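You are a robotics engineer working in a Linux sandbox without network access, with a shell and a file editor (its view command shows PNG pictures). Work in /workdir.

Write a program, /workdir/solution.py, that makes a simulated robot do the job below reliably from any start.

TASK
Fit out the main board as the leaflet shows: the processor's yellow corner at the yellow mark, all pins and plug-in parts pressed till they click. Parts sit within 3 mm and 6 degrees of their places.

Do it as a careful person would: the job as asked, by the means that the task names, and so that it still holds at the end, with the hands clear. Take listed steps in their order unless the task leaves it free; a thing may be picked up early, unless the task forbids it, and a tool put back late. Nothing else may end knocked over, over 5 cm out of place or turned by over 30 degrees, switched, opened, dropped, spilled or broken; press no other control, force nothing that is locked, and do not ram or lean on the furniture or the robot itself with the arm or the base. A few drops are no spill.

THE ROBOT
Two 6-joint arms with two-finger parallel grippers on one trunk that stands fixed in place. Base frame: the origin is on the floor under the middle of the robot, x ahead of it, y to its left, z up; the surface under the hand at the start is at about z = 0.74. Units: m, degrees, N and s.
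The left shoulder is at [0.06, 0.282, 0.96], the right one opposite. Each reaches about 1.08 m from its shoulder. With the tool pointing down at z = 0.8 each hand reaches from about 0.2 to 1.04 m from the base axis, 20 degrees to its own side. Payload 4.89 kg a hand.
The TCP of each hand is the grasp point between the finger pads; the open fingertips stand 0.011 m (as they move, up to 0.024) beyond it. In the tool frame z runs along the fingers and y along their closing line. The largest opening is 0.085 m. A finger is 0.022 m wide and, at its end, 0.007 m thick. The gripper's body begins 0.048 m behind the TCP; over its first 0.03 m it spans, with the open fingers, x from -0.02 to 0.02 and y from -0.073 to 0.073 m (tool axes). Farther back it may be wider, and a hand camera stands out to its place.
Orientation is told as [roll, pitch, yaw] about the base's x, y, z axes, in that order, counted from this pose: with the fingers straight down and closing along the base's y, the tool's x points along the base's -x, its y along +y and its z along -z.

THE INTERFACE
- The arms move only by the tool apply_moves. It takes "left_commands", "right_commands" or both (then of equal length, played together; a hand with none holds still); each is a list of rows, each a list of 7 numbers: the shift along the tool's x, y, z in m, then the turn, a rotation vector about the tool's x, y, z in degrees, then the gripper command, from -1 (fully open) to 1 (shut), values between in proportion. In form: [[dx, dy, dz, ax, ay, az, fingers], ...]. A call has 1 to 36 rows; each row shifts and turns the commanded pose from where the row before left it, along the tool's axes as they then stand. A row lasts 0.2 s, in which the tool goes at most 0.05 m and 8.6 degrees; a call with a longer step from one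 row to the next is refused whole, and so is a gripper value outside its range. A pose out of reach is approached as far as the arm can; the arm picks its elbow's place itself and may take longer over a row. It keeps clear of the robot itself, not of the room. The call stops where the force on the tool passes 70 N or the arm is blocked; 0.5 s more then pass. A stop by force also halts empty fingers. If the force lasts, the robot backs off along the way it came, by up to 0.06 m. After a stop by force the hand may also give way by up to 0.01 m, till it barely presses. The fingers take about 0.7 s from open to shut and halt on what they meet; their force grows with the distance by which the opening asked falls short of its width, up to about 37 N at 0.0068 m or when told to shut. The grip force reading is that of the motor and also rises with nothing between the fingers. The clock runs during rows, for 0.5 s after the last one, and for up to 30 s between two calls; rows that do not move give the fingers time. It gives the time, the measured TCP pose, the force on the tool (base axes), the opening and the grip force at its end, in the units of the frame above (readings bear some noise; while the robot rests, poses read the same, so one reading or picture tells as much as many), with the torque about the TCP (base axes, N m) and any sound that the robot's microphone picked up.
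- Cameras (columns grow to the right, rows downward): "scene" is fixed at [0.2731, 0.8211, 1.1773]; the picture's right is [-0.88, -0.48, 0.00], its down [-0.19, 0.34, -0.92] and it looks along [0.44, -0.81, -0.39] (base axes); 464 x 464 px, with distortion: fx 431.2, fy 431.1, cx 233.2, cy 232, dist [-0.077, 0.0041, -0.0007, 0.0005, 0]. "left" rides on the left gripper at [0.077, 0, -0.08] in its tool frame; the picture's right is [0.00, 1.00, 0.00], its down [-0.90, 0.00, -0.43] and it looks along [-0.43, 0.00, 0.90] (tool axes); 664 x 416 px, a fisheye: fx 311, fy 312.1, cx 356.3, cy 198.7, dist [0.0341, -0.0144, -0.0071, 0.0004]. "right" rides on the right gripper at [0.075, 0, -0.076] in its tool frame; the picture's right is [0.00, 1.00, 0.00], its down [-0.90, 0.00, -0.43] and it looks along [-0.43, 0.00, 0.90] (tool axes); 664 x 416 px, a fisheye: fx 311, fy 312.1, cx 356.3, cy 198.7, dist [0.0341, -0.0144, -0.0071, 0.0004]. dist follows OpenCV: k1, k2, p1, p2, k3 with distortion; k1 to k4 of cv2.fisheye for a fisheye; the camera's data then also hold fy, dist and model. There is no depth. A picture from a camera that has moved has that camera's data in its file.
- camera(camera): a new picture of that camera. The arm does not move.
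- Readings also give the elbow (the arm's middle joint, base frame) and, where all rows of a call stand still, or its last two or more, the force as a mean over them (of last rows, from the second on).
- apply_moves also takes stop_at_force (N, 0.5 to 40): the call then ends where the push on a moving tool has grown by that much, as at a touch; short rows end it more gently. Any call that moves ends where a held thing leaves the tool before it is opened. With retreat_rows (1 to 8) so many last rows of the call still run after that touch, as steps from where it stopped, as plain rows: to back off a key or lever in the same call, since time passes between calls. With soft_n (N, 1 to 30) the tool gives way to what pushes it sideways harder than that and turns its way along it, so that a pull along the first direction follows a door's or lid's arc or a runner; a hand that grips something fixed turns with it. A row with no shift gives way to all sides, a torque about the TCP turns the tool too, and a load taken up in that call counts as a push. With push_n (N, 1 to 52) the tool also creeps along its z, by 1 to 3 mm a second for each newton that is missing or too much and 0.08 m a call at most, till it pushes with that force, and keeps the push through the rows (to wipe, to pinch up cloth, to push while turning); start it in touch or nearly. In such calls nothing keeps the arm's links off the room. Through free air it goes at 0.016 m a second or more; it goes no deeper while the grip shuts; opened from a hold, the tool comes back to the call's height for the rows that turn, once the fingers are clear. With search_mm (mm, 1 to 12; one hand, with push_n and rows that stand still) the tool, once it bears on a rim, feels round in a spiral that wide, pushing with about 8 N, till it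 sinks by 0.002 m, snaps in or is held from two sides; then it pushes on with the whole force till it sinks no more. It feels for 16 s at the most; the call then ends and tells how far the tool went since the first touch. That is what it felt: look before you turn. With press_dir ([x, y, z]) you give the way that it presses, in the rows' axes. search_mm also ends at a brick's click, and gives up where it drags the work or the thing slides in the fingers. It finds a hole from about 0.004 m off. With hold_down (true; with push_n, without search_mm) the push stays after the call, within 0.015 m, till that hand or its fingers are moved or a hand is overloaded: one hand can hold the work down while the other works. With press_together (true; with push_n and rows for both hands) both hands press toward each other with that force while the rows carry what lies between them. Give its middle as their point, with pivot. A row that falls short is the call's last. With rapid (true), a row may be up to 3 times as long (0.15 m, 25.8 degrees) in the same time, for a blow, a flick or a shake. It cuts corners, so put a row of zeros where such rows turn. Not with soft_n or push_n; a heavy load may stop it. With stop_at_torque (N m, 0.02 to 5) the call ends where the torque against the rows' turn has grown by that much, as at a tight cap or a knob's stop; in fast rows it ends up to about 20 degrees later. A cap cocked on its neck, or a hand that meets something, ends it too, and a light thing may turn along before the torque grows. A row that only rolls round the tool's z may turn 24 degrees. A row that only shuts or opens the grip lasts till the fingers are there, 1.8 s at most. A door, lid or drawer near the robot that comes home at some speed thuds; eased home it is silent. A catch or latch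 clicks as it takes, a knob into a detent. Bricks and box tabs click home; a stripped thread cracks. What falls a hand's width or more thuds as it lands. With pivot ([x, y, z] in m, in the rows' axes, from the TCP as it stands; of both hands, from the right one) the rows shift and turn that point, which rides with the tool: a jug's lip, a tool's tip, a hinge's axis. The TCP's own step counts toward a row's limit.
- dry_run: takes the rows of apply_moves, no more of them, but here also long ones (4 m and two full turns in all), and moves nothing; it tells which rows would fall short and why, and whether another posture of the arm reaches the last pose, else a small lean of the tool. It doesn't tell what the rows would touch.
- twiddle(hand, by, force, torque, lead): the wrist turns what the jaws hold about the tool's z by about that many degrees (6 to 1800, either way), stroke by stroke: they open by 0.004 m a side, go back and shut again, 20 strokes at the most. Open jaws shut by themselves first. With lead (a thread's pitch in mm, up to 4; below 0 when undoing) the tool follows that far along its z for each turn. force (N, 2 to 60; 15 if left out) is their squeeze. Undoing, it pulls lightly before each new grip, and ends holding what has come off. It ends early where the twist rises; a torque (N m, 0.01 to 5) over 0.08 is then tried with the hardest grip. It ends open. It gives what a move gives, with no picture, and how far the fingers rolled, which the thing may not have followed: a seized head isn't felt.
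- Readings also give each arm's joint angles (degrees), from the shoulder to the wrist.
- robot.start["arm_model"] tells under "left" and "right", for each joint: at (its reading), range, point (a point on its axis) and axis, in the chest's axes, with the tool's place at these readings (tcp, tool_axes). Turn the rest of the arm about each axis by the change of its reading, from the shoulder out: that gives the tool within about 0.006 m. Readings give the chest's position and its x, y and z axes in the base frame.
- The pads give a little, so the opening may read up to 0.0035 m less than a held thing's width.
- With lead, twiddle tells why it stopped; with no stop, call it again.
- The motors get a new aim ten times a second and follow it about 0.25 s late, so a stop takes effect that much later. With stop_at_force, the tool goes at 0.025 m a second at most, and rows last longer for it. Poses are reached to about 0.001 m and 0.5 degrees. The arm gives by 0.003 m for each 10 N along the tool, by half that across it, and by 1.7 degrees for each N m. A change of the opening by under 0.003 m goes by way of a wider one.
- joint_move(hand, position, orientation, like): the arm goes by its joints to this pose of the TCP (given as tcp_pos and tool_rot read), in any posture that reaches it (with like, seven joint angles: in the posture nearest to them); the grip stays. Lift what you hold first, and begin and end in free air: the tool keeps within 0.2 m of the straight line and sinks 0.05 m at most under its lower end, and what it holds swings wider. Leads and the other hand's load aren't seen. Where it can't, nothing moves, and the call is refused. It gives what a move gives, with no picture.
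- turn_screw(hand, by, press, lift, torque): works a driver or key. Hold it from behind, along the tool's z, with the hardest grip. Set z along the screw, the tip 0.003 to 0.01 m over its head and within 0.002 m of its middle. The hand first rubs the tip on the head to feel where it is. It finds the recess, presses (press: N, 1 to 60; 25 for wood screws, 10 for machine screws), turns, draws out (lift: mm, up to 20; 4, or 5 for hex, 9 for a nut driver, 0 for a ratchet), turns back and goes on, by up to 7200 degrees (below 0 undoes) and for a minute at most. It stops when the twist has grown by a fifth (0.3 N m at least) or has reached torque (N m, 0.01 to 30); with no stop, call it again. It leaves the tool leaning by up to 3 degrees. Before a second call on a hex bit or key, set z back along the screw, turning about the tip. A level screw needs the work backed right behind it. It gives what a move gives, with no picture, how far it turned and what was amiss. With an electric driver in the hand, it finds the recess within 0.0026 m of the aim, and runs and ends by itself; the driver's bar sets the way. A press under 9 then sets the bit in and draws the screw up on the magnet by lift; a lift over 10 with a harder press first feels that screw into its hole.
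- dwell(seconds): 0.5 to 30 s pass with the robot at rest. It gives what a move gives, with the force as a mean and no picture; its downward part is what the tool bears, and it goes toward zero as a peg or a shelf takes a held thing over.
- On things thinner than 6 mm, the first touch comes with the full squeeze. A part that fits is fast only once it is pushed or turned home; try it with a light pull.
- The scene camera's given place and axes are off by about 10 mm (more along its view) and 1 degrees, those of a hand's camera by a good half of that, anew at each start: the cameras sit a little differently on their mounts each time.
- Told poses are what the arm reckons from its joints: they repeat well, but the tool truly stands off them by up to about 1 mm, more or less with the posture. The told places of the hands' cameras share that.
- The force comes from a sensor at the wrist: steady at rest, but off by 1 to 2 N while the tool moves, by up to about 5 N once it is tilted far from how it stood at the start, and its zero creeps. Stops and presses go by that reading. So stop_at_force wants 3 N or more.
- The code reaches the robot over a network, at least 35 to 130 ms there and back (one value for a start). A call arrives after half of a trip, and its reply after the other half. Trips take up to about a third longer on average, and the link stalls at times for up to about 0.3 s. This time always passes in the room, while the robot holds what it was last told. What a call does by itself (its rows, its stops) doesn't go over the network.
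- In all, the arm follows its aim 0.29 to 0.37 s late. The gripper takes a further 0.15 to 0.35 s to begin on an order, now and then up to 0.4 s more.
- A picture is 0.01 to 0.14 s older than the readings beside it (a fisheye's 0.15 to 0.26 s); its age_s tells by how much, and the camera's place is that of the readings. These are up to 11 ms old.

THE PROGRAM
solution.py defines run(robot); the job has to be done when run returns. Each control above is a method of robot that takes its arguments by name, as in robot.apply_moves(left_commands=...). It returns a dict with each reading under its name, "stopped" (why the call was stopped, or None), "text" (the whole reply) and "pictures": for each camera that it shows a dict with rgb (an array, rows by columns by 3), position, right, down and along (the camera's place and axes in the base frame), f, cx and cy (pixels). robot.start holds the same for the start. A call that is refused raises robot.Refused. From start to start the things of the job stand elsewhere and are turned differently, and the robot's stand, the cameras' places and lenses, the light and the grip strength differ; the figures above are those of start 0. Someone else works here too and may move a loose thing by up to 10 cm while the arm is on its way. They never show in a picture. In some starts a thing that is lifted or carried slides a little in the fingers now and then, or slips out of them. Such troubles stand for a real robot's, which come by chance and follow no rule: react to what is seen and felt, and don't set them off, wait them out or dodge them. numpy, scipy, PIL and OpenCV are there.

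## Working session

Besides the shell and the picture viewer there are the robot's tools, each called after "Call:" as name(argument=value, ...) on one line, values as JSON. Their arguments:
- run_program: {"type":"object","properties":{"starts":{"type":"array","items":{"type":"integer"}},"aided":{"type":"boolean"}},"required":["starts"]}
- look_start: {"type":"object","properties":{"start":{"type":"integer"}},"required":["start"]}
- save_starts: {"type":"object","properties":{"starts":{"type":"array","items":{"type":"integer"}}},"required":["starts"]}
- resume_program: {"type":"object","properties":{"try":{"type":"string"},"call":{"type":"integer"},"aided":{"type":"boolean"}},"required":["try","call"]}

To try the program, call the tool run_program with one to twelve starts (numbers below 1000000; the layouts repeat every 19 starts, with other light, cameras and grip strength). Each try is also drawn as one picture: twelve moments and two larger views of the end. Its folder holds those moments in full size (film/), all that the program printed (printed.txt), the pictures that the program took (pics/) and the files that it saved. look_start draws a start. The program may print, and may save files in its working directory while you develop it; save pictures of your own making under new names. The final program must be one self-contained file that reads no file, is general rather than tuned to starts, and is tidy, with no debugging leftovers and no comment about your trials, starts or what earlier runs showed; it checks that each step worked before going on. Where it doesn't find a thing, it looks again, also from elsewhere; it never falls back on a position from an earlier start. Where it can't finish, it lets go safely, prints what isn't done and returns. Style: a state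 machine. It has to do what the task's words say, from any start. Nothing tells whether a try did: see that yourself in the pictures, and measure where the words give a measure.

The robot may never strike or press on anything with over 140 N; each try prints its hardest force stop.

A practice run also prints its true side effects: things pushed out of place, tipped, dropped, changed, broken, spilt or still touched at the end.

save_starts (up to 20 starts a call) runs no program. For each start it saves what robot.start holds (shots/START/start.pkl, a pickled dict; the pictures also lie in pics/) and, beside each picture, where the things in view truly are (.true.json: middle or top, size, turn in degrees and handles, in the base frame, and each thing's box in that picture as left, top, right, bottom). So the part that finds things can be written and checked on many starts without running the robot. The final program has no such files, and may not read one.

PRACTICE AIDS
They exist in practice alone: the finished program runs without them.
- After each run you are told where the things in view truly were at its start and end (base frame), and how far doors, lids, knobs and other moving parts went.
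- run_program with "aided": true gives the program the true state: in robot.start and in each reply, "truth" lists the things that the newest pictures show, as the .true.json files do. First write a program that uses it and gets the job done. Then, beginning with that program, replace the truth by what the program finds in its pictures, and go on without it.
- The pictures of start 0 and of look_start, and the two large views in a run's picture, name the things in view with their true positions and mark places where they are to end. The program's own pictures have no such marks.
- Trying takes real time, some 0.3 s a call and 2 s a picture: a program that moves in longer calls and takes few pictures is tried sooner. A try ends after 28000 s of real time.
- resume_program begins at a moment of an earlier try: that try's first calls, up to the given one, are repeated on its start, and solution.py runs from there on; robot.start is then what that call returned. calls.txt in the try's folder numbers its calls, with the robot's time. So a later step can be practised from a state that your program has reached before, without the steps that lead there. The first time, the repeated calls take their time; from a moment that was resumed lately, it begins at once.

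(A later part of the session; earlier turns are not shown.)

```bash
cd /workdir; cat src/e_arms.py
```

```text
# ---------------------------------------------------------------- the arms

WIDEST, EMPTY = 0.085, 0.3 * MM
SHOULDER, TRUNK_RADIUS = np.array([0.06, -0.42, 0.96]), 0.15
UPPER_ARM, FOREARM, WRIST_OFFSET, WRIST_LINK, TOOL_LENGTH = 0.425, 0.392, 0.134, 0.1, 0.242
JOINT_RANGES = np.array([(-60, 100), (-40, 85), (12, 158), (-60, 267), (14, 166), (-172, 172)])
ROW_SHIFT, ROW_TURN, MOST_ROWS = 0.045, 8.3, 36


class Setback(Exception):
    """A step did not go as planned."""


class Slipped(Setback):
    """A part has left the fingers."""


class Displaced(Setback):
    """The board is no longer where it was."""


def hand_points(millimetres):
    """Points that fence in a gripper with this opening: close-set ones on the fingers, and wide-set ones behind."""
    opening = millimetres * MM
    solids, border = hand_shape(opening).solids, finger_reach(opening) - 30 * MM
    clouds = []
    for step, chosen in ((3 * MM, solids[:3] + solids[8:11]), (9 * MM, solids)):
        points = [np.vstack([s.corners(), s.edges(step)[:, 0], s.skin(1.3 * step)[0]]) for s in chosen]
        clouds.append(np.vstack([p[np.argsort(-np.abs(p).sum(1))] for p in points]))
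    fingers, body = clouds[0][clouds[0][:, 2] > border], clouds[1][(clouds[1][:, 2] <= border) & (clouds[1][:, 2] > -0.17)]
    return thinned(fingers, 3 * MM).astype(np.float32), thinned(body, 10 * MM).astype(np.float32)


class Hand:
    """One arm with its gripper and its camera, as last read.

    asked is the opening that it was told, load the thing that it holds,
    and exit the pose to which it has to draw back before it goes elsewhere.
    """

    def __init__(self, name, start):
        self.name = name
        self.side = 1 if name == "left" else -1
        self.mirror = np.array([1, -self.side, 1])
        self.home = pose((0.42, 0.5 * self.side, 1.0)) @ DOWN
        self.read(start)
        self.lens = Lens(start["pictures"][name], self.pose)
        self.asked, self.load, self.exit = WIDEST, None, None

    def read(self, reply):
        tilt = Rotation.from_euler("xyz", reply[self.name + "_tool_rot"], degrees=True).as_matrix()
        self.pose = pose(reply[self.name + "_tcp_pos"], tilt @ DOWN[:3, :3])
        self.opening = round(float(np.clip(reply[self.name + "_opening"], 0, WIDEST)), 4)

    def joints(self, tools):
        """The joint angles for tool poses; NaN where they are out of reach."""
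        tool_x, tool_z, place = [tools[..., :3, column] * self.mirror for column in (0, 2, 3)]
        wrist = place - TOOL_LENGTH * tool_z - SHOULDER
        with np.errstate(invalid="ignore"):
            swing = np.arctan2(wrist[..., 1], wrist[..., 0]) \
                - np.arcsin(WRIST_OFFSET / np.hypot(wrist[..., 0], wrist[..., 1]))
            ahead = np.stack([np.cos(swing), np.sin(swing), 0 * swing], -1)
            across = np.cross(Z, ahead)
            strut = unit(np.cross(tool_z, across))
            heel = wrist - WRIST_LINK * strut
            far, high = dot(heel, ahead), heel[..., 2]
            bend = np.arccos((far ** 2 + high ** 2 - UPPER_ARM ** 2 - FOREARM ** 2) / (2 * UPPER_ARM * FOREARM))
            lean = np.arctan2(far, high) - np.arctan2(FOREARM * np.sin(bend), UPPER_ARM + FOREARM * np.cos(bend))
            return np.degrees(np.stack([
                swing, lean, bend, lean + bend + np.arctan2(strut[..., 2], dot(strut, ahead)),
                np.arccos(dot(tool_z, across)), np.arctan2(dot(np.cross(-strut, tool_x), tool_z), dot(-strut, tool_x))], -1))

    def posture(self, joints):
        """For joint angles: the tool's pose, and the centres and radii of balls that fill the arm."""
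        swing, lean, bend, nod, flex, roll = np.moveaxis(np.radians(joints)[..., None], -2, 0)
        ahead = np.cos(swing) * X + np.sin(swing) * Y
        across = np.cross(Z, ahead)
        elbow = SHOULDER + UPPER_ARM * (np.sin(lean) * ahead + np.cos(lean) * Z)
        heel = elbow + FOREARM * (np.sin(lean + bend) * ahead + np.cos(lean + bend) * Z) + WRIST_OFFSET * across
        strut = np.cos(nod - lean - bend) * ahead + np.sin(nod - lean - bend) * Z
        tool_z = np.cos(flex) * across + np.sin(flex) * np.cross(across, strut)
        tool_x = -np.cos(roll) * strut - np.sin(roll) * np.cross(tool_z, strut)
        wrist = heel + WRIST_LINK * strut
        place = wrist + TOOL_LENGTH * tool_z
        limbs = [(SHOULDER + WRIST_OFFSET * across, elbow + WRIST_OFFSET * across, 0.065, 6),
                 (elbow, heel - WRIST_OFFSET * across, 0.055, 8),
                 (heel - 0.15 * across, heel, 0.054, 4), (heel - 0.02 * strut, wrist, 0.054, 3),
                 (wrist - 0.02 * tool_z, place - 0.125 * tool_z, 0.048, 4)]
        centres = [(a + (b - a) * share) * self.mirror for a, b, _, count in limbs for share in np.linspace(0, 1, count)]
        tool_x, tool_z, place = tool_x * self.mirror, tool_z * self.mirror, place * self.mirror
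        return frame(place, tool_z, np.cross(tool_z, tool_x)), np.stack(centres, -2), \
            np.concatenate([[radius] * count for _, _, radius, count in limbs])

    def arm(self, tools):
        return self.posture(self.joints(tools))[1:]

    def balls(self, tools):
        """The centres and radii of balls that fill the arm, the gripper and its load."""
        half, tip = max(self.opening, self.asked) / MM / 2, finger_reach(self.opening) / MM
        own = [(0, 0, -80, 48), (79, 0, -93, 26), (55, 0, -115, 22), (-43, 0, -102, 29)] \
            + [(0, side * (half + out), tip - back, radius) for side in (-1, 1) for out, back, radius in ((14, 48, 27), (5, 14, 18))]
        own = np.array(own) * MM
        if self.load:
            centres, radii = self.load.shape.balls
            own = np.vstack([own, np.column_stack([apply(self.load.local, centres), radii])])
        centres, radii = self.arm(tools)
        return np.concatenate([centres, carried(tools, own[:, :3])], -2), np.r_[radii, own[:, 3]]

    def outline(self):
        """Points that roughly fence in the gripper and its load, in the tool frame."""
        points = [p for opening in (self.opening, self.asked) for p in hand_points(round(opening / MM))]
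        if self.load:
            points.append(apply(self.load.local, self.load.shape.cloud))
        points = np.vstack(points)
        return thinned(points[np.argsort(-points[:, 2])], 14 * MM)

    def leeway(self, tools):
        """How many degrees the joint nearest to its limit has left; below zero the pose is out of reach."""
        joints = self.joints(tools)
        left = np.minimum(joints - JOINT_RANGES[:, 0], JOINT_RANGES[:, 1] - joints).min(-1)
        ends = carried(tools, np.array([(0, 0, -TOOL_LENGTH), (0, 0, 0), (0.06, 0, -0.09)]))
        return np.where(np.hypot(ends[..., 0], ends[..., 1]).min(-1) > TRUNK_RADIUS + 0.06, np.nan_to_num(left, nan=-99), -99)


def gap_between(one, other):
    """The least distance between two sets of balls."""
    (A, a), (B, b) = one, other
    squares = dot(A, A)[..., None] + dot(B, B)[..., None, :] - 2 * A @ B.swapaxes(-1, -2)
    return np.nan_to_num(np.min(np.sqrt(np.abs(squares)) - a[:, None] - b, (-1, -2)), nan=-1)


def divided(poses, step):
    """The same way with poses put in between, so that no step is too long."""
    way = [poses[0]]
    for A, B in zip(poses, poses[1:]):
        count = max(1, int(np.ceil(max(distance_between(A, B) / step, angle_between(A, B) / ROW_TURN))))
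        way += [blend(A, B, (k + 1) / count) for k in range(count)]
    return way


class Rig:
    """The robot's controls, in terms of poses in the base frame."""

    def __init__(self, robot):
        self.robot = robot
        self.hands = [Hand(name, robot.start) for name in ("left", "right")]
        self.clicked = False

    def other(self, hand):
        return self.hands[hand is self.hands[0]]

    def play(self, hand, way, rest=1, step=ROW_SHIFT, **options):
        """Moves a hand through a list of poses and rests for some rows; gives why it stopped, if it did."""
        way = divided([hand.pose, *way], step)
        steps = [inverse(A) @ B for A, B in zip(way, way[1:])] + [np.eye(4)] * rest
        fingers = float(np.clip(1 - 2 * hand.asked / WIDEST, -1, 1))
        rows = [[*map(float, T[:3, 3]), *map(float, np.degrees(rotation_vector(T))), fingers] for T in steps]
        opening, stopped = hand.opening, None
        for first in range(0, len(rows), MOST_ROWS):
            stopped = self.send(hand, rows[first:first + MOST_ROWS], **options)
            if stopped:
                break
        if hand.load and hand.opening < opening - 0.5 * MM:
            self.send(hand, [[0.0] * 6 + [fingers]] * 4)
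        for one in self.hands:
            if one.load and one.opening < EMPTY:
                raise Slipped(f"the {one.load.kind.name} slipped out of the fingers")
        return stopped

    def send(self, hand, rows, **options):
        try:
            reply = self.robot.apply_moves(**{hand.name + "_commands": rows}, **options)
        except self.robot.Refused as refusal:
            raise Setback(f"a move was refused: {refusal}") from None
        for one in self.hands:
            one.read(reply)
        for sound in re.findall(r"\b(snap|click|pop)", " ".join(re.findall(r"heard:.*", reply["text"]))):
            self.clicked = sound != "pop"
        return reply["stopped"]

    def move(self, hand, way, rest=1, step=ROW_SHIFT):
        """A move through free air, which has to arrive."""
        stopped = self.play(hand, way, rest, step)
        if stopped or distance_between(hand.pose, way[-1]) > 0.012 or angle_between(hand.pose, way[-1]) > 4:
            raise Setback(f"the {hand.name} hand fell short: {stopped}")

    def feel(self, hand, way, force, step=0.005):
        """A move that ends at a touch; gives by how much it fell short."""
        self.play(hand, way, step=step, stop_at_force=force)
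        return distance_between(hand.pose, way[-1])

    def push(self, hand, direction, force, rows, **options):
        along = [float(share) for share in direction @ hand.pose[:3, :3]]
        self.play(hand, [], rows, push_n=force, press_dir=along, **options)

    def ease(self, hand, goal):
        """A short move that always takes up the play in the joints from the same side."""
        before = hand.posture(hand.joints(lifted(goal, 5 * MM)) + (0.15, 0, 0, 0, 0.3, 0.3))[0]
        self.move(hand, [before, before, goal], rest=2, step=0.008)

    def withdraw(self, hand):
        if hand.exit is not None:
            goal, hand.exit = hand.exit, None
            self.play(hand, [goal], rest=2, step=0.008)

    def open_to(self, hand, opening):
        hand.asked = min(opening, WIDEST)
        self.play(hand, [], rest=3)

    def picture(self, hand):
        other = self.other(hand)
        rgb = self.robot.camera(camera=hand.name)["pictures"][hand.name]["rgb"]
        loads = [(one.load.shape, one.load.pose) for one in self.hands if one.load]
        return View(rgb, hand.lens, hand.pose, hand.opening, [(hand_shape(other.opening), other.pose), *loads])
```

```bash
cd /workdir; cat src/f_plans.py
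```

```text
# ---------------------------------------------------------------- ways through the air

def arm_room(hand, tools, relief):
    """How far the arm stays above the things on the bench."""
    centres, radii = hand.arm(tools)
    centres = np.nan_to_num(centres)
    return np.min(centres[..., 2] - 0.8 * radii - relief.height(centres, 30), -1)


def strain(leeway):
    """The cost of a pose near the end of an arm's reach."""
    return np.where(leeway > 3, 3 * np.clip(1 - leeway / 20, 0, 1), np.inf)


def swept(hand, poses):
    """The way through some poses on which each joint turns evenly, in steps of one row."""
    way, joints = [poses[0]], hand.joints(np.array(poses))
    for first, last in zip(joints, joints[1:]):
        fine = hand.posture(np.linspace(first, last, 121))[0]
        rows = np.maximum(distance_between(fine[1:], fine[:-1]) / ROW_SHIFT, angle_between(fine[1:], fine[:-1]) / ROW_TURN)
        rows = np.r_[0, np.cumsum(rows)]
        shares = np.interp(np.linspace(0, rows[-1], int(rows[-1] * 1.05) + 2), rows, np.linspace(0, 1, 121))
        way += list(hand.posture(first + shares[1:, None] * (last - first))[0])
    return way


def route(hand, goal, relief, other, margin=0.02):
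    """A way to goal that rises straight up, keeps clear of all, and comes straight down; or None."""
    points, obstacle = hand.outline(), other.balls(other.pose)
    ends = np.array([hand.pose, goal])
    least_gap = min(margin, gap_between(hand.balls(ends), obstacle).min() - 3 * MM)
    lowest = carried(ends, points)[..., 2].min(1) - TABLE_Z
    needed = np.maximum(0.012 - relief.headroom(ends, points, 8), 0)
    near_by = pose((0.42, 0.15 * hand.side, 1.0)) @ DOWN
    levels = [0, 0.04] * int(np.linalg.norm((ends[0] - ends[1])[:2, 3]) < 0.03) + [0.06, 0.08, 0.11, 0.15, 0.2, 0.28]
    for detour, level in itertools.product(([], [near_by], [hand.home]), levels):
        tops = []
        for end, height in zip(ends, np.maximum(needed, level - lowest)):
            rising = lifted(end, np.linspace(0, height, 12))
            tops.append(rising[np.cumprod(hand.leeway(rising[1:]) > 0).sum()])
        if np.isnan(hand.joints(np.array(tops))).any():
            return None
        over = np.array(swept(hand, [tops[0], *detour, tops[1]]))
        way = np.array(divided([ends[0], tops[0]], 0.03)[1:] + list(over[1:]) + divided([tops[1], ends[1]], 0.025)[1:])
        between = np.concatenate([over, [blend(A, B, 0.5) for A, B in zip(over, over[1:])]])
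        if relief.headroom(between, points, 7).min() > 0.006 and arm_room(hand, over, relief).min() > 0.005 \
                and hand.leeway(over).min() > -20 and gap_between(hand.balls(way), obstacle).min() > least_gap:
            moving = (distance_between(way[1:], way[:-1]) > 1e-5) | (angle_between(way[1:], way[:-1]) > 0.01)
            return list(way[np.r_[distance_between(way[0], hand.pose) > 1e-5, moving]]) or [goal]
    return None


def viewpoints(hand, target, distance, elevation, relief, obstacle, near, unlike=(), subject=None, scene=()):
    """Tool poses from which a hand's camera sees a point, the best first.

    They are near to the tool pose near, and look from other sides than the eyes in unlike do.
    subject holds points and normals that should not be hidden by the scene.
    """
    count = 6000
    azimuth = RANDOM.uniform(0, 2 * np.pi, count)
    rise = np.clip(elevation + RANDOM.normal(size=count) * 14, 18, 90)
    reach, offset = RANDOM.uniform(0.95, 1.35, count), RANDOM.normal(size=(count, 2)).clip(-2, 2)
    outward = np.column_stack([np.cos(azimuth), np.sin(azimuth), np.tan(np.radians(rise - 1e-3))])
    outward = unit(outward)
    rays = hand.lens.rays(hand.lens.centre + (0, -45) + offset * (60, 28))
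    tools = frame(target + outward * (distance * reach)[:, None], -outward, RANDOM.normal(size=(count, 3))) \
        @ inverse(hand.lens.mount @ frame(np.zeros(3), rays, Y))
    turning = np.nan_to_num(np.abs(hand.joints(tools) - hand.joints(near)))
    cost = strain(hand.leeway(tools)) + ((rise - elevation) / 16) ** 2 + 4 * reach + 0.25 * dot(offset, offset) \
        + turning.max(1) / 70 + turning.sum(1) / 300
    for eye in unlike:
        towards = unit(eye - target)
        cost += 5 * dot(outward, towards) ** 4 + 6 * np.hypot(*towards[:2]) * np.cos(azimuth - np.radians(heading(towards))) ** 4
    points, free = hand.outline(), []
    for some in np.array_split(np.argsort(cost), 30):
        some = some[np.isfinite(cost[some])]
        if len(free) < 40 and len(some):
            some = some[(relief.headroom(tools[some], points, 8) > 0.02) & (arm_room(hand, tools[some], relief) > 0.02)]
            above = hand.joints(lifted(tools[some], np.clip(TABLE_Z + 0.14 - tools[some, 2, 3], 0, 1)))
            way_home = hand.posture(np.linspace(above, hand.joints(hand.home), 6)[:3])[0]
            free += list(some[gap_between(hand.balls(np.array([tools[some], *way_home])), obstacle).min(0) > 0.022])
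    order = np.array(free[:40], int)
    for index in order if subject else []:
        cost[index] += 8 * hidden_share((tools[index] @ hand.lens.mount)[:3, 3], *subject, scene)
    return tools[order[np.argsort(cost[order])]]


def hidden_share(eye, points, normals, scene):
    facing = np.maximum(dot(unit(eye - points), normals), 0) + 1e-6
    hidden = trace(scene, eye, unit(points - eye))[0] < np.linalg.norm(points - eye, axis=1) - MM
    return np.average(hidden, weights=facing)


# ---------------------------------------------------------------- ways to hold a part

# depth counts from the part's top to the fingertips, and cover from the middle of the contact to them.
GRIP = np.dtype([("tool", float, (4, 4))] + [(name, float) for name in "width depth cover risk lever gap shortfall cost".split()])
TIP_DEPTHS = np.array([3, 4.5, 6.2, 8, 10.3, 12.5, 16, 19.5, 23, 27, 32]) * MM
HALF_STRIP = 12.6 * MM
# From tight to roomy: the gap between an open finger and the part, the margin round it in cells, and the cost.
ROOMS = [(1.6 * MM, 0, 8.0), (2.5 * MM, 1, 4.0), (4 * MM, 2, 1.5), (6.5 * MM, 3, 0.0)]
STEEPEST = 58
HAND_OVER_COST = 6.0


def pinches(shape, axes, faces):
    """The grips with the fingers along these axes; faces holds (x, z, least y, greatest y) across the shape."""
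    x, y, z = apply(inverse(axes), shape.cloud).T
    step = max(3 * MM, shape.radius / 11)
    fine = np.arange(x.min() - 9 * MM, x.max() + 9 * MM, 0.5 * MM)
    growth = np.diff([np.ptp(y[np.abs(x - offset) < HALF_STRIP]) for offset in fine])
    beside_steps = np.r_[fine[:-1][growth > 3.5 * MM], fine[1:][growth < -3.5 * MM]]
    for offset in np.r_[np.arange(np.ceil((x.min() - 6 * MM) / step), (x.max() + 6 * MM) / step) * step, beside_steps]:
        strip = np.abs(x - offset) < HALF_STRIP
        top = z[np.abs(x - offset) < 21 * MM].min()
        tips = z[strip].min() + TIP_DEPTHS
        tips = tips[(tips < top + 34 * MM) & (tips < z[strip].max() + 4 * MM)]
        between = z[strip] < tips[:, None] + 1.2 * MM
        lows, highs = np.where(between, y[strip], 1).min(1), np.where(between, y[strip], -1).max(1)
        under = faces[np.abs(faces[:, 0] - offset) < 9.8 * MM]
        for tip, low, high in zip(tips, lows, highs):
            touch = under[(under[:, 1] < tip - 1.2 * MM) & (under[:, 2] < low + 0.35 * MM) & (under[:, 3] > high - 0.35 * MM), :2]
            if len(touch) > 3 and 2 * EMPTY < high - low < WIDEST - 6 * MM:
                centre, spread = touch.mean(0), np.sqrt(touch.var(0).sum())
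                if spread > 0.8 * MM and tip - centre[1] < 18 * MM:
                    risk = (8 * MM + 0.25 * np.linalg.norm(centre)) / spread + 3 * (high - low < MM) \
                        + abs(centre[0] - offset) / 0.008 + max(0, tip - centre[1] - 9 * MM) / 0.004
                    middle = apply(axes, (centre[0], (low + high) / 2, centre[1]))
                    tool = axes @ pose((offset, (low + high) / 2, tip - finger_reach(high - low)))
                    yield tool, high - low, tip - top, tip - centre[1], risk, np.hypot(*middle[:2]), 0, 0, 0


def rolled(grips, side):
    """The grips with the hand leaning over, so that one finger reaches deeper than the other."""
    tips = pose(np.outer(side * grips["width"] / 2, Y) + np.outer(finger_reach(grips["width"]), Z))
    grips = grips.copy()
    grips["tool"] = grips["tool"] @ tips @ turn(X, -10 * side) @ inverse(tips)
    grips["risk"] += 3
    return grips


@functools.lru_cache(maxsize=2)
def grips_of(kind):
    """All the ways in which the fingers can hold a part; tool is the tool's pose in the part's frame."""
    shape, rows, far = kind.shape, [], 100.0
    span = np.arange(-shape.radius, shape.radius, max(0.7 * MM, shape.radius / 45))
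    grid = np.stack(np.meshgrid(span, [0.0], span), -1).reshape(-1, 3)
    for closing in kind.closings:
        base = frame(shape.middle, Z if abs(closing[2]) < 0.5 else X, closing)
        low, high = [side * (far - shape.cast(apply(base, side * far * Y), unit(grid - side * far * Y) @ base[:3, :3].T)[0])
                     for side in (-1, 1)]
        hit = np.isfinite(low) & np.isfinite(high)
        for R in turn(Y, np.arange(0, 360, 15)):
            rows += pinches(shape, base @ R, np.column_stack([(grid[hit] @ R[:3, :3])[:, ::2], low[hit], high[hit]]))
    grips = np.array(rows, GRIP)
    by_edges = grips[(grips["width"] > 0.04) & (np.abs(grips["tool"][:, 0, 2]) > 0.9) & kind.card]
    grips = np.concatenate([grips, rolled(by_edges, 1), rolled(by_edges, -1)])
    turned = grips.copy()
    turned["tool"] = grips["tool"] @ turn(Z, 180)
    return np.concatenate([grips, turned])


def with_twins(kind, grips):
    """The grips once for each twin of the part."""
    twins = np.tile(grips, (len(kind.twins), 1))
    twins["tool"] = kind.twins[:, None] @ grips["tool"]
    return twins


def hand_room(tools, opening, relief, margin, sparse=1):
    """How far a gripper stays above the things on the bench."""
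    fingers, body = [points[::sparse] for points in hand_points(round(opening / MM))]
    return np.minimum(relief.headroom(tools, fingers, margin), relief.headroom(tools, body, margin + 2) - 4 * MM)


def rated(hand, grips, T, relief, allowance=0.0):
    """The grips with their cost and gap for a part at T, and by how much, up to allowance, the hand has to stay higher."""
    grips = grips.copy()
    flat = grips.reshape(-1)
    tools = T @ flat["tool"]
    tilt, slope = np.degrees(np.arccos(np.clip(-tools[:, 2, 2], -1, 1))), np.abs(tools[:, 2, 1])
    cost = (tilt / 28) ** 2 + 20 * slope ** 2 + np.maximum(-hand.side * tools[:, 1, 3], 0) / 0.1
    alive = np.nonzero((tilt < STEEPEST) & (slope < 0.45))[0]
    clear = backed(tools[alive], flat["depth"][alive] + 0.012)
    cost[alive] += strain(np.minimum(hand.leeway(tools[alive]), hand.leeway(lifted(clear, 0.03))))
    alive = alive[np.isfinite(cost[alive]) & (arm_room(hand, tools[alive], relief) > 0.01)]
    flat["cost"] = np.inf
    for gap, margin, price in ROOMS:
        room = np.full(len(flat), -np.inf)
        for width in np.unique(np.round(flat["width"][alive], 3)):
            group = alive[np.round(flat["width"][alive], 3) == width]
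            room[group] = np.inf if width + 2 * gap < WIDEST + MM else -np.inf
            for spread, share, sparse in ((1, 0, 12), (1, 0, 1), (0, 0, 3), (1, 0.6, 3), (1, 1.3, 3)):
                group = group[room[group] > 0.5 * MM - allowance]
                poses, opening = backed(tools[group], flat["depth"][group] * share), min(width + 2 * gap * spread, WIDEST)
                room[group] = np.minimum(room[group], hand_room(poses, opening, relief, margin, sparse))
        alive = alive[room[alive] > 0.5 * MM - allowance]
        shortfall = np.maximum(0.5 * MM - room[alive], 0)
        total = cost[alive] + price + np.clip(1 - room[alive] / (3 * MM), 0, 1) + (shortfall > 0) + shortfall / (2 * MM)
        better = total < flat["cost"][alive]
        for field, values in (("cost", total), ("shortfall", shortfall), ("gap", 0 * total + gap)):
            flat[field][alive[better]] = values[better]
    return grips


def shallowness(cover):
    """The cost of a grip whose fingertips reach only so far past the middle of the contact."""
    return (6.5 * MM / (np.maximum(cover, 0) + 0.5 * MM)) ** 2


def pickings(hand, kind, T, relief):
    """The grips by which a hand can take a part that lies at T; one row for each twin."""
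    grips = rated(hand, with_twins(kind, grips_of(kind)), T, relief, 1.5 * MM)
    grips["cost"] += grips["risk"] + shallowness(grips["cover"] - grips["shortfall"])
    return grips


def seatings(hand, kind, grips, seat, relief):
    """For each grip, the twin of it by which a hand can best bring a part to its seat."""
    twins = rated(hand, with_twins(kind, grips), seat, relief, kind.allowance)
    tools = seat @ twins["tool"]
    twins["cost"] += (twins["risk"] + shallowness(twins["cover"])) / 2 + twins["lever"] / (5 * MM) \
        + 1.5 * np.maximum(-tools[..., 2, 0], 0)
    if not kind.push:
        twins["cost"] += np.linalg.norm(twins["tool"][..., :2, 3], axis=-1) / MM + 100 * (1 + tools[..., 2, 2])
    return twins[twins["cost"].argmin(0), np.arange(len(grips))]


def pressing(kind):
    """The ways to set the closed fingertips on top of a part; they stay off a button."""
    size = np.ptp(kind.shape.corners, axis=0)
    along, opening = X if size[0] >= size[1] else Y, kind.button + 3 * MM if kind.button else 0.0
    x, y, z = apply(inverse(frame(np.zeros(3), Z, along)), kind.shape.cloud).T
    top = z[(np.abs(x) < 8 * MM) & (np.abs(np.abs(y) - opening / 2 - 3 * MM) < 3.2 * MM)].max()
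    return np.array([(frame((top + finger_reach(opening)) * Z, -Z, side * along), opening, 0.01, 0.01, 0, 0, 0, 0, 0)
                     for side in (-1, 1)], GRIP)


def putting_down(hand, kind, grip, rested, relief):
    """The pose in which a held part can be put down on a free spot, best as it had rested before, and the rated grip."""
    spots = np.mgrid[0.42:0.85:0.01, -0.3:0.3:0.01, TABLE_Z:1].reshape(3, -1).T
    cost = np.linalg.norm(spots[:, :2] - (0.52, 0.1 * hand.side), axis=1)
    for beyond in (0.01, 0.03, 0.06):
        cost += relief.height(spots, int((kind.shape.radius + beyond) / relief.CELL)) > TABLE_Z + MM
    rests = np.concatenate([rested[None]] + [(group[:, None] @ kind.twins).reshape(-1, 4, 4) for group in kind.rests])
    poses = YAWS[::4, None] @ rests
    poses[..., :3, 3] = spots[cost.argmin()] - poses[..., :3, :3] @ kind.shape.middle
    poses[..., 2, 3] += TABLE_Z - carried(poses, kind.shape.tips)[..., 2].min(-1)
    grips = np.full(poses.shape[:2], grip)
    grips["tool"] = poses @ grip["tool"]
    grips = rated(hand, grips, np.eye(4), relief, 0.012)
    cost = grips["cost"] + angle_between(grips["tool"], hand.pose) / 60 + 4 * (np.arange(len(rests)) > 0) + 4 * kind.odd(poses)
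    if not np.isfinite(cost.min()):
        raise Setback(f"the {kind.name} cannot be put down as it is held")
    best = np.unravel_index(cost.argmin(), cost.shape)
    return poses[best], grips[best]


def varied(grips, count):
    """The cheapest grips, leaving out those much like a cheaper one."""
    grips = grips[np.isfinite(grips["cost"])]
    grips, chosen = grips[np.argsort(grips["cost"])], []
    while len(grips) and len(chosen) < count:
        chosen.append(grips[0])
        best = grips["tool"][0]
        grips = grips[(distance_between(grips["tool"], best) > 4 * MM) | (angle_between(grips["tool"], best) > 20)]
    return np.array(chosen, GRIP)


def hands_apart(tool, opening, others, other_opening, sparse=1):
    """For each of the other tool poses: how far that gripper stays from this one."""
    points = carried(inverse(tool) @ others, np.vstack(hand_points(round(other_opening / MM)))[::sparse])
    near = hand_shape(round(opening, 3)).clearance(points.reshape(-1, 3), 0.008)
    return near.reshape(points.shape[:-1]).min(-1)


def hand_over_room(given, taken):
    """How far the grippers stay apart while one comes and shuts, and the other opens and leaves."""
    rooms = []
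    for still, moving in ((given, taken), (taken, given)):
        way = backed(moving["tool"], np.array([0, 0.01, 0.02, 0.035, 0.055, 0.08]))
        rooms += [hands_apart(still["tool"], still["width"], way, min(moving["width"] + 2 * PASSING_GAP, WIDEST)).min(),
                  hands_apart(still["tool"], still["width"], way[:1], moving["width"]).min()]
    return min(rooms)


PASSING_GAP, LEAST_PASSING_ROOM = 5 * MM, 2.5 * MM
MEETING_POSES = np.array([pose(place) @ turn(Z, yaw) @ turn(Y, pitch) @ turn(X, roll) @ DOWN
                          for place in itertools.product((0.42, 0.54), (-0.08, 0.08), (0.86, 0.94))
                          for yaw in range(-40, 41, 20) for pitch in range(-60, 41, 20) for roll in range(-30, 31, 15)])


def meeting(giver, taker, given, taken, relief):
    """Where a part should be while it changes hands, or None."""
    first, second = given["tool"], taken["tool"]
    middle = frame((first[:3, 3] + second[:3, 3]) / 2, first[:3, 2] + second[:3, 2] + 0.05 * first[:3, 0],
                   (second[:3, 2] - first[:3, 2]) * giver.side)
    poses = MEETING_POSES @ inverse(middle)
    cost = 8 * poses[:, 2, 3] + angle_between(MEETING_POSES, DOWN) / 60
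    for hand, tool in ((giver, first), (taker, second)):
        cost += strain(np.minimum(hand.leeway(poses @ tool), hand.leeway(backed(poses @ tool, 0.1))))
    for T in poses[np.argsort(cost)[:min(60, np.isfinite(cost).sum())]]:
        rooms = [min(arm_room(hand, T @ tool, relief), hand_room((T @ tool)[None], WIDEST, relief, 8)[0] - 0.03)
                 for hand, tool in ((giver, first), (taker, second))]
        if min(rooms) > 0.02 and gap_between(giver.arm(T @ first), taker.arm(T @ second)) > 0.025:
            return T
    return None


class Plan:
    """How a part is taken and, if it has to change hands, where and by which grip."""

    def __init__(self, hand, grip, cost, taken=None, meeting_pose=None):
        self.hand, self.grip, self.cost, self.taken, self.meeting = hand, grip, cost, taken, meeting_pose


def hand_over_plan(giver, taker, kind, picks, seats, relief):
    """The cheapest way to pass a part from one of the picking grips to one of the seating grips, or None."""
    takes = varied(with_twins(kind, seats)[::max(1, len(kind.twins) // 4)].ravel(), 160)
    pairs = []
    for given in varied(picks.ravel(), 40):
        if len(pairs) > 30 and given["cost"] + takes["cost"][0] > sorted(pair[0] for pair in pairs)[10]:
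            break
        room = np.full(len(takes), -1.0)
        for width in np.unique(np.round(takes["width"], 3)):
            group = (np.round(takes["width"], 3) == width) & (takes["tool"][:, :3, 2] @ given["tool"][:3, 2] < 0.6)
            room[group] = hands_apart(given["tool"], given["width"], takes["tool"][group], width + 2 * PASSING_GAP, 6)
        cost = np.where(room > LEAST_PASSING_ROOM, given["cost"] + takes["cost"] + (8 * MM - room) / (1.5 * MM), np.inf)
        pairs += [(cost[k], given, takes[k]) for k in np.argsort(cost)[:5] if np.isfinite(cost[k])]
    best = None
    for least, given, taken in sorted(pairs, key=lambda pair: pair[0])[:60]:
        if best and least + HAND_OVER_COST > best.cost:
            break
        room = hand_over_room(given, taken)
        cost = given["cost"] + taken["cost"] + (8 * MM - room) / (1.5 * MM) + HAND_OVER_COST
        if room > LEAST_PASSING_ROOM and (best is None or cost < best.cost):
            T = meeting(giver, taker, given, taken, relief)
            best = best if T is None else Plan(giver, given, cost, taken, T)
    return best


def best_plan(hands, kind, picks, seats, relief):
    """The cheapest plan, or None; picks and seats hold the rated grips of each hand."""
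    plans = []
    for hand, pick in picks.items():
        cost = pick["cost"] + seats[hand]["cost"]
        index = np.unravel_index(cost.argmin(), cost.shape)
        if np.isfinite(cost[index]):
            plans.append(Plan(hand, pick[index], cost[index]))
    for giver, taker in itertools.permutations(hands):
        least = picks[giver]["cost"].min() + seats[taker]["cost"].min() + HAND_OVER_COST if giver in picks else np.inf
        if least < min([plan.cost for plan in plans], default=np.inf):
            plans += filter(None, [hand_over_plan(giver, taker, kind, picks[giver], seats[taker], relief)])
    return min(plans, key=lambda plan: plan.cost, default=None)
```

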